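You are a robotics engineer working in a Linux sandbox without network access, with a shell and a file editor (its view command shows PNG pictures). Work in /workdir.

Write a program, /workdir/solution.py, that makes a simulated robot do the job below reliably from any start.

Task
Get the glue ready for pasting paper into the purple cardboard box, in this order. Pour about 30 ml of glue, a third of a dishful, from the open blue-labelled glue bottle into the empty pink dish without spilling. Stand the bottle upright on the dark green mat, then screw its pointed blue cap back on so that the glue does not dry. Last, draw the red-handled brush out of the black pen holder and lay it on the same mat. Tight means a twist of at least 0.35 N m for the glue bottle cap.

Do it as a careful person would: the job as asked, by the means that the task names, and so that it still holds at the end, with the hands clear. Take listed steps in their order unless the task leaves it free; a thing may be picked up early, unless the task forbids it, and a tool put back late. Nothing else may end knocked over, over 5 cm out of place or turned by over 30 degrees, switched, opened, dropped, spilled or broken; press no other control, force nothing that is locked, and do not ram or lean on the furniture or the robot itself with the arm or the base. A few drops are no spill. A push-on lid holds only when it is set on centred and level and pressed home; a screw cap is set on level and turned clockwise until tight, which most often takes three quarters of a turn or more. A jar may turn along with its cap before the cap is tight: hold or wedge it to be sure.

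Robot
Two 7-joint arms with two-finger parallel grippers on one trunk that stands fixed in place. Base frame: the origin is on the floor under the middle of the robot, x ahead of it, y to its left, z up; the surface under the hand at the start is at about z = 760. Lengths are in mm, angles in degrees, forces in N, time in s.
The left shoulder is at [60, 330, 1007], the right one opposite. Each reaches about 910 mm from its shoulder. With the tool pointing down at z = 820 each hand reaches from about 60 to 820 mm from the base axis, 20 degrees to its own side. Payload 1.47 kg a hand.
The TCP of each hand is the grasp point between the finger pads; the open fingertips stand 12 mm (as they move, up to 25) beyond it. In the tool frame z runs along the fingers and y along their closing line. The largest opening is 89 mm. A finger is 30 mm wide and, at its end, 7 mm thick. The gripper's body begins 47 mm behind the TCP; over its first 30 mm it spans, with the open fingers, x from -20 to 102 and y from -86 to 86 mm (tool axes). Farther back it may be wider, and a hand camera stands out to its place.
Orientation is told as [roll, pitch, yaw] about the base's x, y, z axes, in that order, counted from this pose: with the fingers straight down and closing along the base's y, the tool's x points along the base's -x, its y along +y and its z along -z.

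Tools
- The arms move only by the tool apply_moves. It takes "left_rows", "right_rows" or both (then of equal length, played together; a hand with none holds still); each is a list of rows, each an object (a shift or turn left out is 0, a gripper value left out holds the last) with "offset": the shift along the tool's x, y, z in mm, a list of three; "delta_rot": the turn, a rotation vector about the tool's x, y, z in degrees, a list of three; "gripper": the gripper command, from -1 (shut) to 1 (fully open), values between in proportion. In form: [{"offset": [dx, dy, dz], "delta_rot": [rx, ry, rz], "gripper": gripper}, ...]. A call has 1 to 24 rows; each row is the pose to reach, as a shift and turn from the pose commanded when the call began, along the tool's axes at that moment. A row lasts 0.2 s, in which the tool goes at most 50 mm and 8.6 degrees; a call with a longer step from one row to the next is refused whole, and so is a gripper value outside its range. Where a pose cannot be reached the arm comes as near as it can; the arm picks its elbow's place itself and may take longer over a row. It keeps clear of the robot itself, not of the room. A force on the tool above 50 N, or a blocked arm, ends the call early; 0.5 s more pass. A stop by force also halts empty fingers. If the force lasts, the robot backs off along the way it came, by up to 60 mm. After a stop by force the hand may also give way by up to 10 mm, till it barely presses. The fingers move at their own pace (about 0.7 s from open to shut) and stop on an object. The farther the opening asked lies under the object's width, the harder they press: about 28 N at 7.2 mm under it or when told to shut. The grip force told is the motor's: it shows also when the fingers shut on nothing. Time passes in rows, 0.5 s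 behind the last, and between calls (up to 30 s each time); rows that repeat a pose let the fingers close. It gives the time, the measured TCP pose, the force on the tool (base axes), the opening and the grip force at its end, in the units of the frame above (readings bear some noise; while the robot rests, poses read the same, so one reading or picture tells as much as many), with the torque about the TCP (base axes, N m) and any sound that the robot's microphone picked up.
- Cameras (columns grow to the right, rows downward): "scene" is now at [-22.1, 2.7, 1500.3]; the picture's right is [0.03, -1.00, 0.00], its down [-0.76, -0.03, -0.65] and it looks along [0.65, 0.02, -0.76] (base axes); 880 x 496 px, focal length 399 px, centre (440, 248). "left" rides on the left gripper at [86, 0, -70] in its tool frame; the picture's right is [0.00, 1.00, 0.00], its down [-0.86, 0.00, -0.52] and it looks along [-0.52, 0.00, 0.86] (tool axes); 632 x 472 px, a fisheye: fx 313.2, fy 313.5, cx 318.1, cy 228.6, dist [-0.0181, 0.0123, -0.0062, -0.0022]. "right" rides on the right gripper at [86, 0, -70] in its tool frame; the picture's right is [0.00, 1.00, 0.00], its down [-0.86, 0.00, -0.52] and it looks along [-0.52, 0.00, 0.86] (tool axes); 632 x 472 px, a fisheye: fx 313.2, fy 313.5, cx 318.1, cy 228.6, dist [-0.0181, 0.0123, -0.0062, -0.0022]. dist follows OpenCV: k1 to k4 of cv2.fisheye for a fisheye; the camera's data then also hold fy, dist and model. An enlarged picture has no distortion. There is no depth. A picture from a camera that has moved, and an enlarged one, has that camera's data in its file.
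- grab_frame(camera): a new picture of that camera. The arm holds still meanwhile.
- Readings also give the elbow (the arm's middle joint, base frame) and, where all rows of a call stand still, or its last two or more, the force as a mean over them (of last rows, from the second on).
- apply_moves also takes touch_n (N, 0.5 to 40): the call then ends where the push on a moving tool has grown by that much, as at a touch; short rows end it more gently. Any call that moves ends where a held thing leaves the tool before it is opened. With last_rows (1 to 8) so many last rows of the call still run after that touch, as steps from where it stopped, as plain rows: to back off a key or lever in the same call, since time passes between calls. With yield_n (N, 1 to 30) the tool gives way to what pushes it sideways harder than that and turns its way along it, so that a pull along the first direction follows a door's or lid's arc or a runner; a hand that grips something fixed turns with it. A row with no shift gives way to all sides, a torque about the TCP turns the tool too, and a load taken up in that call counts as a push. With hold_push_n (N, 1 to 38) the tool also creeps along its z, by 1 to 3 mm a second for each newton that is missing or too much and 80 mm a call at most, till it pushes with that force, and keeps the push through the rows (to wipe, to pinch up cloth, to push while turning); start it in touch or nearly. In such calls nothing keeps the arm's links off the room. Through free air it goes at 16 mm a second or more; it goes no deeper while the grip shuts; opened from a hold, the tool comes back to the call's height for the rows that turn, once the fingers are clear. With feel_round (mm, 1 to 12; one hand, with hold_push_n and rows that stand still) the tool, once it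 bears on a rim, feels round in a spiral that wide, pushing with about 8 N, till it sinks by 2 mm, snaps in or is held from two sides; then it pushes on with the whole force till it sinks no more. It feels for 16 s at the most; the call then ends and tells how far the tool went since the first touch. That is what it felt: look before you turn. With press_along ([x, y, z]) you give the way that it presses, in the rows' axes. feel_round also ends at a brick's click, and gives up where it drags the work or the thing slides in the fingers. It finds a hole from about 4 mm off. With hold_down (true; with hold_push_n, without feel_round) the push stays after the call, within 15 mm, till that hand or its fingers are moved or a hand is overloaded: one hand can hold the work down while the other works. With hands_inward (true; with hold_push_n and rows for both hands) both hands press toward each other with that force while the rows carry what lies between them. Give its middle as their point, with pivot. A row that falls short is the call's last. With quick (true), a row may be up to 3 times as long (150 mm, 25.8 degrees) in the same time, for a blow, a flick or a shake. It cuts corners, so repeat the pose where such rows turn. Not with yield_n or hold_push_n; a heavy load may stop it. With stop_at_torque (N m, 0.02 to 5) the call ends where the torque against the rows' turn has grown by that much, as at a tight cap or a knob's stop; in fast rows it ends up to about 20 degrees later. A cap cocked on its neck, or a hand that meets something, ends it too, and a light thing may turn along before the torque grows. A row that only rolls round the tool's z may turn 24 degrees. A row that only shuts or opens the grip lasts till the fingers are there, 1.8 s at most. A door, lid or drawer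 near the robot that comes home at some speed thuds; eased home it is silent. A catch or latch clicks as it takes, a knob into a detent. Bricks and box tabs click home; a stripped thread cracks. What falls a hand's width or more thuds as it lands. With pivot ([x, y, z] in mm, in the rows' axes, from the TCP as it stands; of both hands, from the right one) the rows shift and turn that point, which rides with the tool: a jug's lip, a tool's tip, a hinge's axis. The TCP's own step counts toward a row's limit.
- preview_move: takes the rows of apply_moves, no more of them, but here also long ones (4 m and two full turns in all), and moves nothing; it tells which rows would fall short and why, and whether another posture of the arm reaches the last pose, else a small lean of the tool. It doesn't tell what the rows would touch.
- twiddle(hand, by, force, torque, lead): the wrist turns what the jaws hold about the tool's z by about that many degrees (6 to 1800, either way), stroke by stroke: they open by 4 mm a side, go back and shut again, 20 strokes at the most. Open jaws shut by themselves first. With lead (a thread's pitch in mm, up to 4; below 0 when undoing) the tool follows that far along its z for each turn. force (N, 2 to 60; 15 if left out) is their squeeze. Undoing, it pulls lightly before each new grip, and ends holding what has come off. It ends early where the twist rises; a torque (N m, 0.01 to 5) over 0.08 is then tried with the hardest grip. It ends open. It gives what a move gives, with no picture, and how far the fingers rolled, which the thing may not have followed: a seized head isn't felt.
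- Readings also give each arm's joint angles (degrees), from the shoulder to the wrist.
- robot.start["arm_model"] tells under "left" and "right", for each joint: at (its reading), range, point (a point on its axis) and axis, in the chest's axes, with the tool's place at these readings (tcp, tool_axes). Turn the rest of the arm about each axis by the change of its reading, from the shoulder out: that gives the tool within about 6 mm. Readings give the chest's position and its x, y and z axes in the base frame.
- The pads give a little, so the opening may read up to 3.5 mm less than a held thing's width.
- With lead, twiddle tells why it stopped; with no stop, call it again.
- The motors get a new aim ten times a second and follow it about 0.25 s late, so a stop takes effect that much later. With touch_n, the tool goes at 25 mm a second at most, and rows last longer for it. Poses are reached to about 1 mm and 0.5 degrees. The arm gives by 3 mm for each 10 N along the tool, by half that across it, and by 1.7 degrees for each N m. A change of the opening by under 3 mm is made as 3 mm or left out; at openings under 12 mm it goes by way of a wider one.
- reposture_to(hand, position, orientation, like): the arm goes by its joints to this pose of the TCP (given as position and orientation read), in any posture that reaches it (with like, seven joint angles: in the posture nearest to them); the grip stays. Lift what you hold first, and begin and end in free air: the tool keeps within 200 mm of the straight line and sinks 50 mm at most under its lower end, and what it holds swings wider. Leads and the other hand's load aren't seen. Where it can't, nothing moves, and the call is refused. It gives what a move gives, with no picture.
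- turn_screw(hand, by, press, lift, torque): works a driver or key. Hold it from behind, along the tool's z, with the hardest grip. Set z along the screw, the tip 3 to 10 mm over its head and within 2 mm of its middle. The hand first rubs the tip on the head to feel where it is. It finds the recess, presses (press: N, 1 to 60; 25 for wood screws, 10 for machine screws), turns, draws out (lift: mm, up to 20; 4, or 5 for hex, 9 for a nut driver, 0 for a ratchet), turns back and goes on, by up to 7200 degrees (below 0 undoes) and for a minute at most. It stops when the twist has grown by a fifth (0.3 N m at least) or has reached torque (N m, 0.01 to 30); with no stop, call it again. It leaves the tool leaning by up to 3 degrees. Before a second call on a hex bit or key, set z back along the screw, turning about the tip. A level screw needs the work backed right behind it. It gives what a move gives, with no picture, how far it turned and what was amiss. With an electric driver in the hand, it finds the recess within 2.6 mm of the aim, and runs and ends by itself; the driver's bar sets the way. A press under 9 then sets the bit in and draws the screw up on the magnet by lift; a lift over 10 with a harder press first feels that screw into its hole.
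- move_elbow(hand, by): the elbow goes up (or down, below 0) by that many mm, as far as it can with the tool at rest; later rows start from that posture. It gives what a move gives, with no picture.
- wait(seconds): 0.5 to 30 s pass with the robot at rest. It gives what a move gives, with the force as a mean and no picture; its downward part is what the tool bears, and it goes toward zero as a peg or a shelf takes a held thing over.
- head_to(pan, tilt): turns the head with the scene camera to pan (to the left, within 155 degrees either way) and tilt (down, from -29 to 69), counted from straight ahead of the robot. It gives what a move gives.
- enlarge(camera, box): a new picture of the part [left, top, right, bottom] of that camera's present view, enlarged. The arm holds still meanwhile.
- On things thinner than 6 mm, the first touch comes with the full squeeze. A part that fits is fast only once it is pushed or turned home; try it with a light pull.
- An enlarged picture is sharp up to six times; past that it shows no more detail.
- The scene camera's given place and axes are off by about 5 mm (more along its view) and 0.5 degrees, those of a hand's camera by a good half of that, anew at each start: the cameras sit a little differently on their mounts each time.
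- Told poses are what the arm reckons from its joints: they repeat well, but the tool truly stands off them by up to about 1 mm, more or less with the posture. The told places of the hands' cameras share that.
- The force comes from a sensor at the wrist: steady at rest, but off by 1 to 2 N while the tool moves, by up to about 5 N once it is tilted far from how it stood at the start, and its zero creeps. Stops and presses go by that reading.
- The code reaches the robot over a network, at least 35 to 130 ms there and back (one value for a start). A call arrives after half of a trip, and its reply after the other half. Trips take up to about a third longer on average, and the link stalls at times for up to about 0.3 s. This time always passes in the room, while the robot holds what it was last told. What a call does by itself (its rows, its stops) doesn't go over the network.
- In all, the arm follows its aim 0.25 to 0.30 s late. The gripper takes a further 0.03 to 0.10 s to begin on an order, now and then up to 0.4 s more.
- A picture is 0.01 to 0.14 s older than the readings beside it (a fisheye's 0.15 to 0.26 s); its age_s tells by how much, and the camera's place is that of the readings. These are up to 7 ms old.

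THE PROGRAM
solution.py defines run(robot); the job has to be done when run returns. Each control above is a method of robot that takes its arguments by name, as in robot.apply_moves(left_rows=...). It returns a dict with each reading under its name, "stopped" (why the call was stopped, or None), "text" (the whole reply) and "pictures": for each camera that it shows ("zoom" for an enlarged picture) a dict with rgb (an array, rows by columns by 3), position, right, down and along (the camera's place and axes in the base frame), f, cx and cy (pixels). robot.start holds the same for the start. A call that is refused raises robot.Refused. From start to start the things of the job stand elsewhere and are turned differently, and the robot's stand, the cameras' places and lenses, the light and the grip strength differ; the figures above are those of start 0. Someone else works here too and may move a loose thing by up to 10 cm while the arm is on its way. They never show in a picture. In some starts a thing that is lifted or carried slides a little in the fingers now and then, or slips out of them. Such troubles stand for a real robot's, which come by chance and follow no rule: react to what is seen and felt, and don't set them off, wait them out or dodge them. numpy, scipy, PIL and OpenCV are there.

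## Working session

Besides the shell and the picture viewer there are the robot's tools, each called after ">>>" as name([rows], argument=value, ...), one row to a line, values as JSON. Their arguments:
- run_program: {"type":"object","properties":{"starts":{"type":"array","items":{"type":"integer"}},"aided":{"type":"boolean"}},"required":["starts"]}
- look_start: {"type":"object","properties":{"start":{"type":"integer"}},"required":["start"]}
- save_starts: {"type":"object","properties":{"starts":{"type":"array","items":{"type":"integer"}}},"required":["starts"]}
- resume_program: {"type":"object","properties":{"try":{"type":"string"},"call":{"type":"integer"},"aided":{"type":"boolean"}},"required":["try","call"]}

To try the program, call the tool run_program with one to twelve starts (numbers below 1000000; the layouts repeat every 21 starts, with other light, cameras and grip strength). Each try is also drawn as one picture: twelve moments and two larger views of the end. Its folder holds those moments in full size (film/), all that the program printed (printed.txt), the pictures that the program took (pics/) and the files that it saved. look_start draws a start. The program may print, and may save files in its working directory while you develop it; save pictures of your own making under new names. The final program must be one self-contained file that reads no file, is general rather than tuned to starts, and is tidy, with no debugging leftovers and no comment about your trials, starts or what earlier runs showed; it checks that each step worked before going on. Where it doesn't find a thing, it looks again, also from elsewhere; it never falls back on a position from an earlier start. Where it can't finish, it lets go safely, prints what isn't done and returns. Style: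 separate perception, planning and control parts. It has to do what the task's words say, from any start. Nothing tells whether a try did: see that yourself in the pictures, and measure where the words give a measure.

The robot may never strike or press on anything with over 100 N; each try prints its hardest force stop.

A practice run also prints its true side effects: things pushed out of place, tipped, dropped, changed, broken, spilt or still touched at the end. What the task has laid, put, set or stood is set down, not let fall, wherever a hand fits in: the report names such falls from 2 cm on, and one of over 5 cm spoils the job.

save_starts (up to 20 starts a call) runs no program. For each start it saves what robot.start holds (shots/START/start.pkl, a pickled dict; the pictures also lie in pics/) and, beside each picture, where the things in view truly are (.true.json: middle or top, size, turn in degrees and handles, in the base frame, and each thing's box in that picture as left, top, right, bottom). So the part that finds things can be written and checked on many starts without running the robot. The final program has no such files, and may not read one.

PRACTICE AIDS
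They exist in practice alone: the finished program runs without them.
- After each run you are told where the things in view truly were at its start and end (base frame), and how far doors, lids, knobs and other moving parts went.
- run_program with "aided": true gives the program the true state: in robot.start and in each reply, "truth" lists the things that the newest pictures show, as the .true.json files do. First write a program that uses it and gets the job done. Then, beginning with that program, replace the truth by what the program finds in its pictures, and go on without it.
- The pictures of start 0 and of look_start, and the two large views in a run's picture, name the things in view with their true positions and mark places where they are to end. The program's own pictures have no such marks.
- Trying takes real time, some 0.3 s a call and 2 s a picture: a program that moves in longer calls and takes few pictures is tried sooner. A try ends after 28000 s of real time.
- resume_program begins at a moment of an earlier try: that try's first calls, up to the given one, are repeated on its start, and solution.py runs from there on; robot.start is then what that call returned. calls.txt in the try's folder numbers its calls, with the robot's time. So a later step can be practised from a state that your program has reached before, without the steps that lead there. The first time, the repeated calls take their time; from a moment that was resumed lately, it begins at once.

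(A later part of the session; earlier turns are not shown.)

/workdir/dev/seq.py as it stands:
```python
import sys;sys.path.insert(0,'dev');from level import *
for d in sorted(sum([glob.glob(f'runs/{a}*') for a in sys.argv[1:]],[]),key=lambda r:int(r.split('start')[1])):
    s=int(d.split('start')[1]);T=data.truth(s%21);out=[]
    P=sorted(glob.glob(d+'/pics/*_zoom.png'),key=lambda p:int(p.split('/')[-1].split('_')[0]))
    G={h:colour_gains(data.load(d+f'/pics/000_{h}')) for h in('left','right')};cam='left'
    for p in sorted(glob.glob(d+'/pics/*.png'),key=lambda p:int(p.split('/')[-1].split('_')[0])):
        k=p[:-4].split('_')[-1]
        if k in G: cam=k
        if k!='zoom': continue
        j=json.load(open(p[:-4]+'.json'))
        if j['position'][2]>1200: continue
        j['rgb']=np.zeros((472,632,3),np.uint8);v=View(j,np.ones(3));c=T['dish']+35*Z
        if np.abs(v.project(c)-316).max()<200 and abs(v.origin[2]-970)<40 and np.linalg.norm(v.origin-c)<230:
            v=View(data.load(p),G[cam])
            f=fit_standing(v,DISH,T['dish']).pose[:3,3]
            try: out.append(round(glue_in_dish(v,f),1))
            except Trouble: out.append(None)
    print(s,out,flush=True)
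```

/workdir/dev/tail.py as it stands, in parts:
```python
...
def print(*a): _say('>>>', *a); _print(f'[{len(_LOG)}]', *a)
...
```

>>> run_program(starts=[281,282,283,284,285,286,287,288,289,290,291,292])

```text
start 281: the program ran to its end; ended at 385 s after 253 calls; force stops 0; side effects: none; picture: runs/041_start281/film.png
truly, at the start (base frame, mm): glue bottle middle [356.0, -182.0, 834.0], turned 170.0 degrees; mixing dish middle [304.0, 189.0, 777.0], turned -40.0 degrees; craft mat middle [829.0, 136.0, 764.0], turned -90.0 degrees; glue brush middle [866.0, -257.0, 851.0], turned 0.0 degrees; glue bottle cap middle [430.0, -180.0, 781.0], turned -90.0 degrees; alcohol bottle cap middle [560.0, -340.0, 863.0], turned -100.0 degrees; bow middle [539.0, -162.0, 765.0], turned -95.0 degrees; alcohol bottle middle [560.0, -340.0, 814.0], turned -100.0 degrees; stirring stick middle [540.0, 210.0, 761.0], turned -93.0 degrees; lime paint cap middle [654.0, -227.0, 806.0], turned 140.0 degrees; pen middle [609.0, -264.0, 763.0], turned 164.0 degrees; burnisher middle [605.0, 203.0, 764.0], turned -86.0 degrees; white paint cap middle [682.0, -229.0, 824.0], turned 130.0 degrees
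truly, at the end (base frame, mm): glue bottle middle [717.0, 92.0, 839.0], turned -129.0 degrees; mixing dish middle [304.0, 189.0, 777.0], turned -40.0 degrees; craft mat middle [829.0, 136.0, 764.0], turned -90.0 degrees; glue brush middle [785.0, 28.0, 771.0], turned -53.0 degrees; cardboard scrap middle [320.0, -500.0, 762.0], turned -65.0 degrees; alcohol bottle cap middle [560.0, -340.0, 863.0], turned -100.0 degrees; alcohol bottle middle [560.0, -340.0, 814.0], turned -100.0 degrees
truly, parts that move: glue gun trigger turns from 0 (shut) to 24 (open) degrees: -0 at the start, -0 to -0 on the way, -0 at the end
All steps are done.

start 282: the program ran to its end; ended at 341 s after 227 calls; force stops 0; side effects: none; picture: runs/041_start282/film.png
truly, at the start (base frame, mm): glue bottle middle [547.0, -12.0, 834.0], turned -144.0 degrees; mixing dish middle [450.0, 193.0, 777.0], turned -47.0 degrees; craft mat middle [829.0, 136.0, 764.0], turned -90.0 degrees; glue brush middle [866.0, -257.0, 851.0], turned 0.0 degrees; stirring stick middle [540.0, 210.0, 761.0], turned -93.0 degrees; burnisher middle [605.0, 203.0, 764.0], turned -86.0 degrees; glue bottle cap middle [430.0, -180.0, 781.0], turned -90.0 degrees; foam strip middle [664.0, 187.0, 761.0], turned 84.0 degrees; alcohol bottle cap middle [560.0, -340.0, 863.0], turned -100.0 degrees; bow middle [539.0, -162.0, 765.0], turned -95.0 degrees; alcohol bottle middle [560.0, -340.0, 814.0], turned -100.0 degrees; lime paint cap middle [654.0, -227.0, 806.0], turned 140.0 degrees
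truly, at the end (base frame, mm): glue bottle middle [712.0, 81.0, 839.0], turned -126.0 degrees; mixing dish middle [450.0, 193.0, 777.0], turned -47.0 degrees; craft mat middle [829.0, 136.0, 764.0], turned -90.0 degrees; glue brush middle [791.0, 28.0, 771.0], turned -54.0 degrees; cardboard scrap middle [320.0, -500.0, 762.0], turned -65.0 degrees; alcohol bottle cap middle [560.0, -340.0, 863.0], turned -100.0 degrees; alcohol bottle middle [560.0, -340.0, 814.0], turned -100.0 degrees
truly, parts that move: glue gun trigger turns from 0 (shut) to 24 (open) degrees: -0 at the start, -0 to -0 on the way, -0 at the end
All steps are done.

start 283: the program ran to its end; ended at 368 s after 242 calls; force stops 0; side effects: none; picture: runs/041_start283/film.png
truly, at the start (base frame, mm): glue bottle middle [445.0, -259.0, 834.0], turned -165.0 degrees; mixing dish middle [318.0, 225.0, 777.0], turned 65.0 degrees; craft mat middle [779.0, 136.0, 764.0], turned -90.0 degrees; glue brush middle [816.0, -257.0, 851.0], turned 0.0 degrees; alcohol bottle cap middle [510.0, -340.0, 863.0], turned -100.0 degrees; alcohol bottle middle [510.0, -340.0, 814.0], turned -100.0 degrees; glue bottle cap middle [380.0, -180.0, 781.0], turned -90.0 degrees; stirring stick middle [490.0, 210.0, 761.0], turned -93.0 degrees; burnisher middle [555.0, 203.0, 764.0], turned -86.0 degrees; lime paint cap middle [604.0, -227.0, 806.0], turned 140.0 degrees; pen middle [559.0, -264.0, 763.0], turned 164.0 degrees; bow middle [489.0, -162.0, 765.0], turned -95.0 degrees; white paint cap middle [632.0, -229.0, 824.0], turned 130.0 degrees; cardboard scrap middle [270.0, -500.0, 762.0], turned -65.0 degrees; paint bottle middle [604.0, -227.0, 784.0], turned 140.0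 degrees; foam strip middle [614.0, 187.0, 761.0], turned 84.0 degrees
truly, at the end (base frame, mm): glue bottle middle [667.0, 86.0, 839.0], turned -105.0 degrees; mixing dish middle [318.0, 225.0, 777.0], turned 65.0 degrees; craft mat middle [779.0, 136.0, 764.0], turned -90.0 degrees; glue brush middle [739.0, 23.0, 771.0], turned -54.0 degrees; alcohol bottle cap middle [510.0, -340.0, 863.0], turned -100.0 degrees; cardboard scrap middle [270.0, -500.0, 762.0], turned -65.0 degrees; alcohol bottle middle [510.0, -340.0, 814.0], turned -100.0 degrees; lid panel middle [544.0, 500.0, 762.0], turned -90.0 degrees
truly, parts that move: glue gun trigger turns from 0 (shut) to 24 (open) degrees: -0 at the start, -0 to -0 on the way, -0 at the end
All steps are done.

start 284: the program ran to its end; ended at 362 s after 242 calls; force stops 0; side effects: none; picture: runs/041_start284/film.png
truly, at the start (base frame, mm): glue bottle middle [530.0, 45.0, 834.0], turned 129.0 degrees; mixing dish middle [360.0, -47.0, 777.0], turned -168.0 degrees; craft mat middle [779.0, 137.0, 764.0], turned -90.0 degrees; glue brush middle [816.0, -256.0, 851.0], turned 0.0 degrees; alcohol bottle cap middle [510.0, -340.0, 863.0], turned -100.0 degrees; glue bottle cap middle [380.0, -180.0, 781.0], turned -90.0 degrees; stirring stick middle [490.0, 210.0, 761.0], turned -93.0 degrees; burnisher middle [555.0, 203.0, 764.0], turned -86.0 degrees; bow middle [489.0, -162.0, 765.0], turned -95.0 degrees; alcohol bottle middle [510.0, -340.0, 814.0], turned -100.0 degrees; foam strip middle [614.0, 187.0, 761.0], turned 84.0 degrees; lime paint cap middle [604.0, -227.0, 806.0], turned 140.0 degrees; white paint cap middle [632.0, -229.0, 824.0], turned 130.0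 degrees; pen middle [559.0, -264.0, 763.0], turned 164.0 degrees; paint bottle middle [604.0, -227.0, 784.0], turned 140.0 degrees; paint bottle middle [632.0, -229.0, 793.0], turned 130.0 degrees
truly, at the end (base frame, mm): glue bottle middle [668.0, 87.0, 839.0], turned 156.0 degrees; mixing dish middle [360.0, -47.0, 777.0], turned -168.0 degrees; craft mat middle [779.0, 137.0, 764.0], turned -90.0 degrees; glue brush middle [735.0, 21.0, 771.0], turned -54.0 degrees; alcohol bottle cap middle [510.0, -340.0, 863.0], turned -100.0 degrees; cardboard scrap middle [270.0, -500.0, 762.0], turned -65.0 degrees; alcohol bottle middle [510.0, -340.0, 814.0], turned -100.0 degrees; lid panel middle [544.0, 500.0, 762.0], turned -90.0 degrees
truly, parts that move: glue gun trigger turns from 0 (shut) to 24 (open) degrees: -0 at the start, -0 to -0 on the way, -0 at the end
All steps are done.

start 285: the program ran to its end; ended at 388 s after 251 calls; force stops 0; side effects: none; picture: runs/041_start285/film.png
truly, at the start (base frame, mm): glue bottle middle [526.0, 16.0, 834.0], turned -123.0 degrees; mixing dish middle [369.0, 24.0, 777.0], turned 144.0 degrees; craft mat middle [829.0, 86.0, 764.0], turned -90.0 degrees; glue brush middle [866.0, -307.0, 851.0], turned 0.0 degrees; glue bottle cap middle [430.0, -230.0, 781.0], turned -90.0 degrees; alcohol bottle cap middle [560.0, -390.0, 863.0], turned -100.0 degrees; bow middle [539.0, -212.0, 765.0], turned -95.0 degrees; alcohol bottle middle [560.0, -390.0, 814.0], turned -100.0 degrees; lime paint cap middle [654.0, -277.0, 806.0], turned 140.0 degrees; white paint cap middle [682.0, -279.0, 824.0], turned 130.0 degrees; pen middle [609.0, -314.0, 763.0], turned 164.0 degrees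; paint bottle middle [654.0, -277.0, 784.0], turned 140.0 degrees; paint bottle middle [682.0, -279.0, 793.0], turned 130.0 degrees; cardboard offcut middle [699.0, -209.0, 761.0], turned -90.0 degrees; stirring stick middle [540.0, 160.0, 761.0], turned -93.0 degrees; rolled paper middle [722.0, -210.0, 781.0], its own corners [[806.0, -168.0, 793.0], [805.0, -223.0, 790.0], [645.0, -263.0, 787.0], [651.0, -224.0, 801.0]], 26% lying open
truly, at the end (base frame, mm): glue bottle middle [716.0, 36.0, 839.0], turned -140.0 degrees; mixing dish middle [369.0, 24.0, 777.0], turned 144.0 degrees; craft mat middle [829.0, 86.0, 764.0], turned -90.0 degrees; glue brush middle [789.0, -24.0, 771.0], turned -53.0 degrees; cardboard scrap middle [320.0, -550.0, 762.0], turned -65.0 degrees; alcohol bottle cap middle [560.0, -390.0, 863.0], turned -100.0 degrees; alcohol bottle middle [560.0, -390.0, 814.0], turned -100.0 degrees
truly, parts that move: glue gun trigger turns from 0 (shut) to 24 (open) degrees: -0 at the start, -0 to -0 on the way, -0 at the end
All steps are done.

start 286: the program ran to its end; ended at 364 s after 242 calls; force stops 0; side effects: none; picture: runs/041_start286/film.png
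truly, at the start (base frame, mm): glue bottle middle [587.0, 4.0, 834.0], turned 155.0 degrees; mixing dish middle [327.0, -116.0, 777.0], turned -169.0 degrees; craft mat middle [829.0, 137.0, 764.0], turned -90.0 degrees; glue brush middle [866.0, -256.0, 851.0], turned 0.0 degrees; glue bottle cap middle [430.0, -180.0, 781.0], turned -90.0 degrees; alcohol bottle cap middle [560.0, -340.0, 863.0], turned -100.0 degrees; bow middle [539.0, -162.0, 765.0], turned -95.0 degrees; alcohol bottle middle [560.0, -340.0, 814.0], turned -100.0 degrees; stirring stick middle [540.0, 210.0, 761.0], turned -93.0 degrees; lime paint cap middle [654.0, -227.0, 806.0], turned 140.0 degrees; white paint cap middle [682.0, -229.0, 824.0], turned 130.0 degrees; pen middle [609.0, -264.0, 763.0], turned 164.0 degrees; burnisher middle [605.0, 203.0, 764.0], turned -86.0 degrees
truly, at the end (base frame, mm): glue bottle middle [716.0, 89.0, 839.0], turned -161.0 degrees; mixing dish middle [327.0, -116.0, 777.0], turned -169.0 degrees; craft mat middle [829.0, 137.0, 764.0], turned -90.0 degrees; glue brush middle [788.0, 22.0, 771.0], turned -53.0 degrees; cardboard scrap middle [320.0, -500.0, 762.0], turned -65.0 degrees; alcohol bottle cap middle [560.0, -340.0, 863.0], turned -100.0 degrees; alcohol bottle middle [560.0, -340.0, 814.0], turned -100.0 degrees
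truly, parts that move: glue gun trigger turns from 0 (shut) to 24 (open) degrees: -0 at the start, -0 to -0 on the way, -0 at the end
All steps are done.

start 287: the program ran to its end; ended at 344 s after 240 calls; force stops 0; side effects: none; picture: runs/041_start287/film.png
truly, at the start (base frame, mm): glue bottle middle [287.0, -83.0, 834.0], turned 6.0 degrees; mixing dish middle [321.0, 267.0, 777.0], turned 13.0 degrees; craft mat middle [779.0, 136.0, 764.0], turned -90.0 degrees; glue brush middle [816.0, -257.0, 851.0], turned 0.0 degrees; alcohol bottle cap middle [510.0, -340.0, 863.0], turned -100.0 degrees; stirring stick middle [490.0, 210.0, 761.0], turned -93.0 degrees; glue bottle cap middle [380.0, -180.0, 781.0], turned -90.0 degrees; alcohol bottle middle [510.0, -340.0, 814.0], turned -100.0 degrees; burnisher middle [555.0, 203.0, 764.0], turned -86.0 degrees; bow middle [489.0, -162.0, 765.0], turned -95.0 degrees; lime paint cap middle [604.0, -227.0, 806.0], turned 140.0 degrees; white paint cap middle [632.0, -229.0, 824.0], turned 130.0 degrees; foam strip middle [614.0, 187.0, 761.0], turned 84.0 degrees; pen middle [559.0, -264.0, 763.0], turned 164.0 degrees; paint bottle middle [604.0, -227.0, 784.0], turned 140.0 degrees; paint bottle middle [632.0, -229.0, 793.0], turned 130.0 degrees
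truly, at the end (base frame, mm): glue bottle middle [665.0, 87.0, 839.0], turned 92.0 degrees; mixing dish middle [321.0, 267.0, 777.0], turned 13.0 degrees; craft mat middle [779.0, 136.0, 764.0], turned -90.0 degrees; glue brush middle [742.0, 21.0, 771.0], turned -53.0 degrees; alcohol bottle cap middle [510.0, -340.0, 863.0], turned -100.0 degrees; cardboard scrap middle [270.0, -500.0, 762.0], turned -65.0 degrees; alcohol bottle middle [510.0, -340.0, 814.0], turned -100.0 degrees; lid panel middle [544.0, 500.0, 762.0], turned -90.0 degrees
truly, parts that move: glue gun trigger turns from 0 (shut) to 24 (open) degrees: -0 at the start, -0 to -0 on the way, -0 at the end
All steps are done.

start 288: the program ran to its end; ended at 379 s after 252 calls; force stops 0; side effects: none; picture: runs/041_start288/film.png
truly, at the start (base frame, mm): glue bottle middle [398.0, -35.0, 834.0], turned 103.0 degrees; mixing dish middle [358.0, 275.0, 777.0], turned 55.0 degrees; craft mat middle [779.0, 137.0, 764.0], turned -90.0 degrees; glue brush middle [816.0, -256.0, 851.0], turned 0.0 degrees; alcohol bottle cap middle [510.0, -340.0, 863.0], turned -100.0 degrees; glue bottle cap middle [380.0, -180.0, 781.0], turned -90.0 degrees; stirring stick middle [490.0, 210.0, 761.0], turned -93.0 degrees; bow middle [489.0, -162.0, 765.0], turned -95.0 degrees; burnisher middle [555.0, 203.0, 764.0], turned -86.0 degrees; alcohol bottle middle [510.0, -340.0, 814.0], turned -100.0 degrees; lime paint cap middle [604.0, -227.0, 806.0], turned 140.0 degrees; white paint cap middle [632.0, -229.0, 824.0], turned 130.0 degrees; foam strip middle [614.0, 187.0, 761.0], turned 84.0 degrees; pen middle [559.0, -264.0, 763.0], turned 164.0 degrees; paint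 bottle middle [604.0, -227.0, 784.0], turned 140.0 degrees
truly, at the end (base frame, mm): glue bottle middle [669.0, 87.0, 839.0], turned 178.0 degrees; mixing dish middle [358.0, 275.0, 777.0], turned 55.0 degrees; craft mat middle [779.0, 137.0, 764.0], turned -90.0 degrees; glue brush middle [736.0, 22.0, 771.0], turned -54.0 degrees; alcohol bottle cap middle [510.0, -340.0, 863.0], turned -100.0 degrees; cardboard scrap middle [270.0, -500.0, 762.0], turned -65.0 degrees; alcohol bottle middle [510.0, -340.0, 814.0], turned -100.0 degrees; lid panel middle [544.0, 500.0, 762.0], turned -90.0 degrees
truly, parts that move: glue gun trigger turns from 0 (shut) to 24 (open) degrees: -0 at the start, -0 to -0 on the way, -0 at the end
All steps are done.

start 289: the program ran to its end; ended at 371 s after 241 calls; force stops 0; side effects: none; picture: runs/041_start289/film.png
truly, at the start (base frame, mm): glue bottle middle [410.0, 9.0, 834.0], turned 8.0 degrees; mixing dish middle [370.0, 146.0, 777.0], turned -109.0 degrees; craft mat middle [829.0, 186.0, 764.0], turned -90.0 degrees; glue brush middle [866.0, -207.0, 851.0], turned 0.0 degrees; alcohol bottle cap middle [560.0, -290.0, 863.0], turned -100.0 degrees; glue bottle cap middle [430.0, -130.0, 781.0], turned -90.0 degrees; alcohol bottle middle [560.0, -290.0, 814.0], turned -100.0 degrees; bow middle [539.0, -112.0, 765.0], turned -95.0 degrees; lime paint cap middle [654.0, -177.0, 806.0], turned 140.0 degrees; stirring stick middle [540.0, 260.0, 761.0], turned -93.0 degrees; white paint cap middle [682.0, -179.0, 824.0], turned 130.0 degrees; pen middle [609.0, -214.0, 763.0], turned 164.0 degrees; paint bottle middle [654.0, -177.0, 784.0], turned 140.0 degrees; burnisher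 middle [605.0, 253.0, 764.0], turned -86.0 degrees; paint bottle middle [682.0, -179.0, 793.0], turned 130.0 degrees; cardboard offcut middle [699.0, -109.0, 761.0], turned -90.0 degrees
truly, at the end (base frame, mm): glue bottle middle [715.0, 134.0, 839.0], turned 66.0 degrees; mixing dish middle [370.0, 146.0, 777.0], turned -109.0 degrees; craft mat middle [829.0, 186.0, 764.0], turned -90.0 degrees; glue brush middle [797.0, 57.0, 771.0], turned -63.0 degrees; cardboard scrap middle [320.0, -450.0, 762.0], turned -65.0 degrees; alcohol bottle cap middle [560.0, -290.0, 863.0], turned -100.0 degrees
truly, parts that move: glue gun trigger turns from 0 (shut) to 24 (open) degrees: -0 at the start, -0 to -0 on the way, -0 at the end
All steps are done.

start 290: the program ran to its end; ended at 381 s after 251 calls; force stops 0; side effects: none; picture: runs/041_start290/film.png
truly, at the start (base frame, mm): glue bottle middle [311.0, -28.0, 834.0], turned 86.0 degrees; mixing dish middle [422.0, 147.0, 777.0], turned 43.0 degrees; craft mat middle [779.0, 187.0, 764.0], turned -90.0 degrees; glue brush middle [816.0, -206.0, 851.0], turned 0.0 degrees; alcohol bottle cap middle [510.0, -290.0, 863.0], turned -100.0 degrees; glue bottle cap middle [380.0, -130.0, 781.0], turned -90.0 degrees; stirring stick middle [490.0, 260.0, 761.0], turned -93.0 degrees; burnisher middle [555.0, 253.0, 764.0], turned -86.0 degrees; alcohol bottle middle [510.0, -290.0, 814.0], turned -100.0 degrees; bow middle [489.0, -112.0, 765.0], turned -95.0 degrees; foam strip middle [614.0, 237.0, 761.0], turned 84.0 degrees; lime paint cap middle [604.0, -177.0, 806.0], turned 140.0 degrees; white paint cap middle [632.0, -179.0, 824.0], turned 130.0 degrees; pen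 middle [559.0, -214.0, 763.0], turned 164.0 degrees; paint bottle middle [604.0, -177.0, 784.0], turned 140.0 degrees; paint bottle middle [632.0, -179.0, 793.0], turned 130.0 degrees
truly, at the end (base frame, mm): glue bottle middle [663.0, 141.0, 839.0], turned 178.0 degrees; mixing dish middle [422.0, 147.0, 777.0], turned 43.0 degrees; craft mat middle [779.0, 187.0, 764.0], turned -90.0 degrees; glue brush middle [743.0, 74.0, 771.0], turned -53.0 degrees; cardboard scrap middle [270.0, -450.0, 762.0], turned -65.0 degrees; alcohol bottle cap middle [510.0, -290.0, 863.0], turned -100.0 degrees; alcohol bottle middle [510.0, -290.0, 814.0], turned -100.0 degrees; lid panel middle [544.0, 550.0, 762.0], turned -90.0 degrees; glue gun cord middle [539.0, -612.0, 765.0]
truly, parts that move: glue gun trigger turns from 0 (shut) to 24 (open) degrees: -0 at the start, -0 to -0 on the way, -0 at the end
All steps are done.

start 291: the program ran to its end; ended at 376 s after 244 calls; force stops 0; side effects: none; picture: runs/041_start291/film.png
truly, at the start (base frame, mm): glue bottle middle [311.0, -204.0, 834.0], turned -67.0 degrees; mixing dish middle [411.0, 193.0, 777.0], turned -67.0 degrees; craft mat middle [779.0, 87.0, 764.0], turned -90.0 degrees; glue brush middle [816.0, -306.0, 851.0], turned 0.0 degrees; alcohol bottle cap middle [510.0, -390.0, 863.0], turned -100.0 degrees; alcohol bottle middle [510.0, -390.0, 814.0], turned -100.0 degrees; glue bottle cap middle [380.0, -230.0, 781.0], turned -90.0 degrees; lime paint cap middle [604.0, -277.0, 806.0], turned 140.0 degrees; white paint cap middle [632.0, -279.0, 824.0], turned 130.0 degrees; pen middle [559.0, -314.0, 763.0], turned 164.0 degrees; bow middle [489.0,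 -212.0, 765.0], turned -95.0 degrees; paint bottle middle [604.0, -277.0, 784.0], turned 140.0 degrees; paint bottle middle [632.0, -279.0, 793.0], turned 130.0 degrees; cardboard scrap middle [270.0, -550.0, 762.0], turned -65.0 degrees; glue dish middle [600.0, -550.0, 777.0], turned -90.0 degrees; plastic palette middle [652.0, -327.0, 761.0], turned -90.0 degrees
truly, at the end (base frame, mm): glue bottle middle [668.0, 37.0, 839.0], turned -6.0 degrees; mixing dish middle [411.0, 193.0, 777.0], turned -67.0 degrees; craft mat middle [779.0, 87.0, 764.0], turned -90.0 degrees; glue brush middle [737.0, -32.0, 771.0], turned -53.0 degrees; alcohol bottle cap middle [510.0, -390.0, 863.0], turned -100.0 degrees; cardboard scrap middle [270.0, -550.0, 762.0], turned -65.0 degrees; alcohol bottle middle [510.0, -390.0, 814.0], turned -100.0 degrees; lid panel middle [544.0, 450.0, 762.0], turned -90.0 degrees
truly, parts that move: glue gun trigger turns from 0 (shut) to 24 (open) degrees: -0 at the start, -0 to -0 on the way, -0 at the end
All steps are done.

start 292: the program ran to its end; ended at 395 s after 253 calls; force stops 0; side effects: none; picture: runs/041_start292/film.png
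truly, at the start (base frame, mm): glue bottle middle [411.0, -95.0, 834.0], turned -113.0 degrees; mixing dish middle [283.0, 154.0, 777.0], turned -179.0 degrees; craft mat middle [779.0, 136.0, 764.0], turned -90.0 degrees; glue brush middle [816.0, -257.0, 851.0], turned 0.0 degrees; stirring stick middle [490.0, 210.0, 761.0], turned -93.0 degrees; burnisher middle [555.0, 203.0, 764.0], turned -86.0 degrees; foam strip middle [614.0, 187.0, 761.0], turned 84.0 degrees; alcohol bottle cap middle [510.0, -340.0, 863.0], turned -100.0 degrees; glue bottle cap middle [380.0, -180.0, 781.0], turned -90.0 degrees; bow middle [489.0, -162.0, 765.0], turned -95.0 degrees; alcohol bottle middle [510.0, -340.0, 814.0], turned -100.0 degrees; cardboard box middle [825.0, 228.0, 896.0], turned 66.0 degrees; straightedge middle [696.0, -89.0, 761.0], turned 174.0 degrees; lime paint cap middle [604.0, -227.0, 806.0], turned 140.0 degrees; cardboard offcut middle [649.0, -159.0, 761.0], turned -90.0 degrees; white paint cap middle [632.0, -229.0, 824.0], turned 130.0 degrees
truly, at the end (base frame, mm): glue bottle middle [668.0, 88.0, 839.0], turned -37.0 degrees; mixing dish middle [283.0, 154.0, 777.0], turned -179.0 degrees; craft mat middle [779.0, 136.0, 764.0], turned -90.0 degrees; glue brush middle [739.0, 25.0, 771.0], turned -53.0 degrees; alcohol bottle cap middle [510.0, -340.0, 863.0], turned -100.0 degrees; cardboard scrap middle [270.0, -500.0, 762.0], turned -65.0 degrees; alcohol bottle middle [510.0, -340.0, 814.0], turned -100.0 degrees; lid panel middle [544.0, 500.0, 762.0], turned -90.0 degrees
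truly, parts that move: glue gun trigger turns from 0 (shut) to 24 (open) degrees: -0 at the start, -0 to -0 on the way, -0 at the end
All steps are done.
```

```bash
cd /workdir && python3 dev/verify.py 041 && cp view/a.png view/end41.png; python3 dev/seq.py 041; cmp solution.py sol_v9.py && cmp solution.py runs/041_start292/solution.py && echo same; python3 - <<'E'
import cv2,glob,numpy as np
tiles=[]
for r in ('039_start257','039_start258','039_start263','040_start270'):
    P=sorted(glob.glob(f'runs/{r}/pics/*.png'),key=lambda p:int(p.split('/')[-1].split('_')[0]))
    S=[p for p in P if 'scene' in p][1:]
    lines=open(f'runs/{r}/calls.txt').read().split('\n')
    print(r,[p.split('/')[-1] for p in S[:3]])
    tiles.append(np.hstack([cv2.imread(p)[80:420,240:640] for p in S[:2]]))
cv2.imwrite('view/slips.png',np.vstack([np.hstack(tiles[:2]),np.hstack(tiles[2:])]))
E
sed -n 44,56p runs/040_start270/calls.txt | awk '{printf "%s:%s ",$1,$4}'
```

```text
281 pool z [15.8, 15.6, 15.8] -> 31 ml
282 pool z [15.2, 15.1, 15.2] -> 29 ml
283 pool z [16.9, 16.9, 16.9] -> 34 ml
284 pool z [15.0, 15.2, 15.1] -> 29 ml
285 pool z [14.9, 15.1, 14.8] -> 28 ml
286 pool z [15.3, 15.6, 15.4] -> 30 ml
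287 pool z [17.3, 17.3, 17.5] -> 36 ml
288 pool z [16.0, 16.1, 16.0] -> 32 ml
289 pool z [16.0, 15.9, 16.0] -> 31 ml
290 pool z [17.3, 17.4, 17.5] -> 36 ml
291 pool z [14.8, 14.7, 14.7] -> 28 ml
292 pool z [15.4, 15.5, 15.4] -> 30 ml
281 [0.0, 3.4, 14.3, 17.9, 24.2, 29.9]
282 [0.0, 9.3, 17.3, 29.2]
283 [0.0, 6.1, 16.1, 21.6, 34.9]
284 [0.0, 5.0, 14.8, 25.9, 28.1]
285 [0.0, 0.0, 4.6, 17.8, 20.8, 28.7]
286 [0.0, 0.8, 10.3, 14.1, 29.6]
287 [0.0, 5.4, 15.0, 19.5, 34.9]
288 [0.0, 9.5, 12.9, 23.1, 26.6, 29.5]
289 [0.0, 6.6, 15.0, 20.4, 31.4]
290 [0.0, 8.5, 14.9, 21.1, 25.5, 35.4]
291 [0.0, 6.7, 18.5, 27.3]
292 [0.0, 0.0, 5.7, 11.6, 24.7, 29.1]
same
039_start257 ['017_scene.png', '048_scene.png', '155_scene.png']
039_start258 ['017_scene.png', '051_scene.png', '145_scene.png']
039_start263 ['017_scene.png', '023_scene.png', '053_scene.png']
040_start270 ['017_scene.png', '026_scene.png', '033_scene.png']
44:apply_moves 45:wait 46:grab_frame 47:apply_moves 48:apply_moves 49:apply_moves 50:apply_moves 51:apply_moves 52:reposture_to 53:head_to 54:wait 55:grab_frame 56:enlarge 
```

View /workdir/view/end41.png

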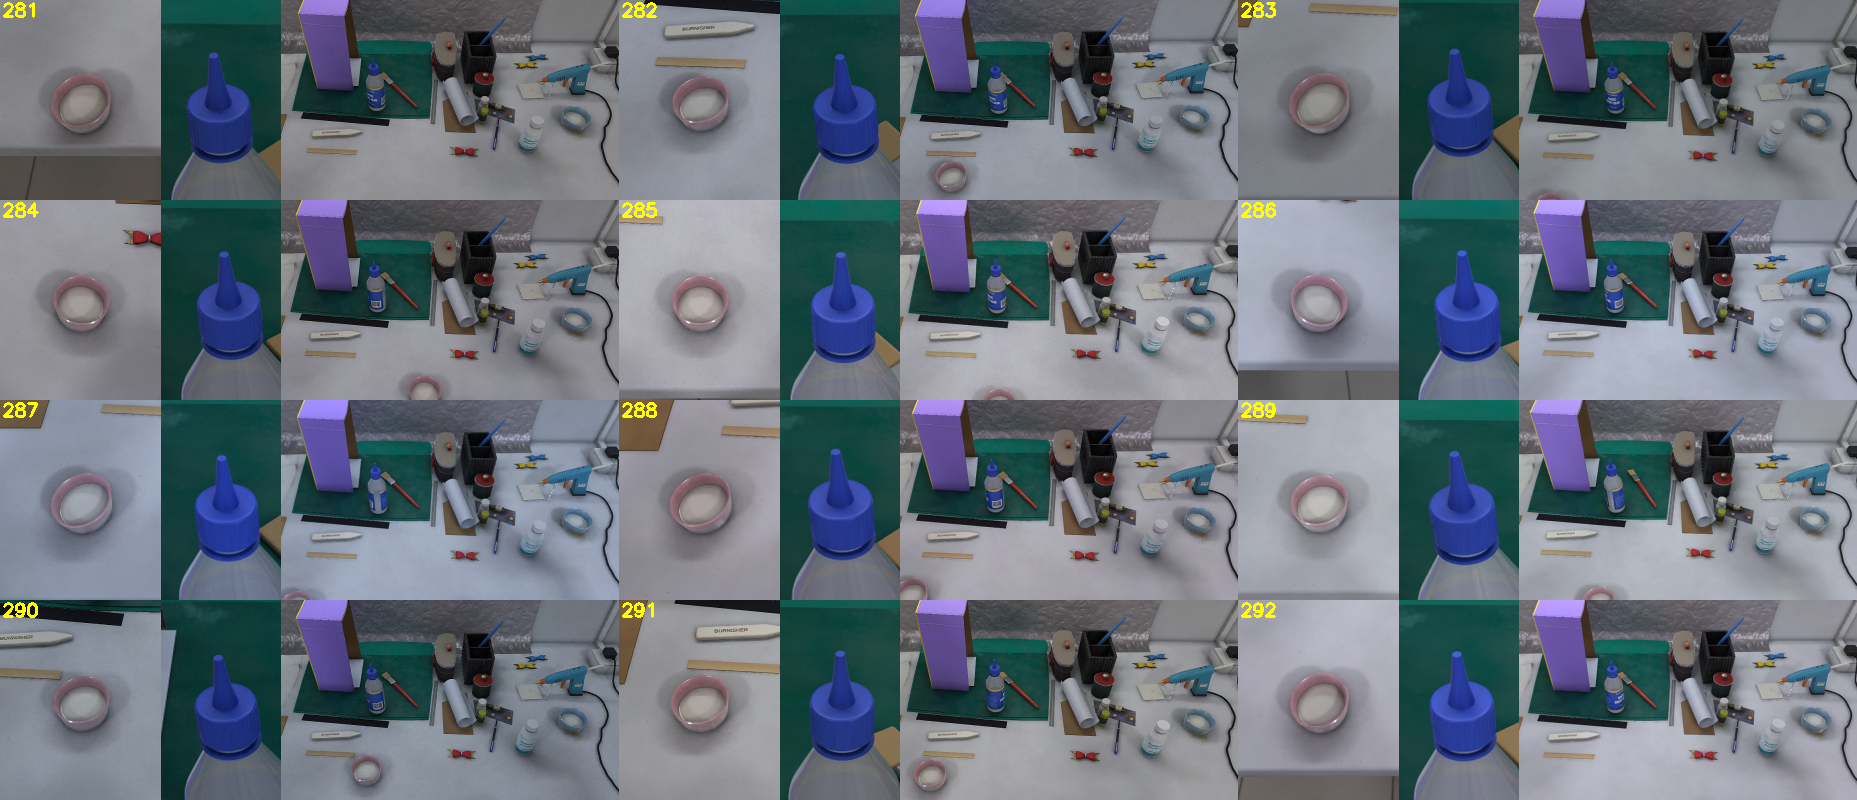

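View /workdir/view/slips.png

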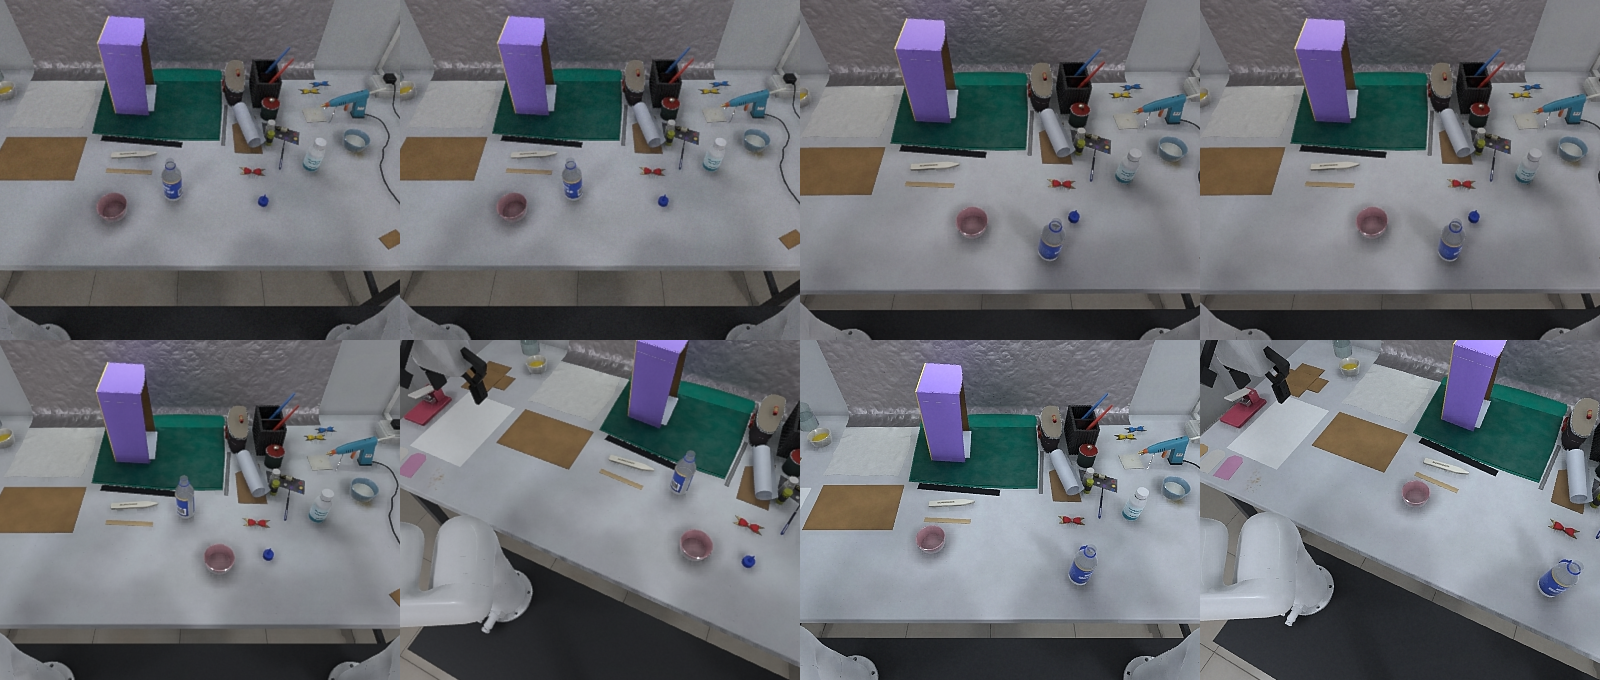

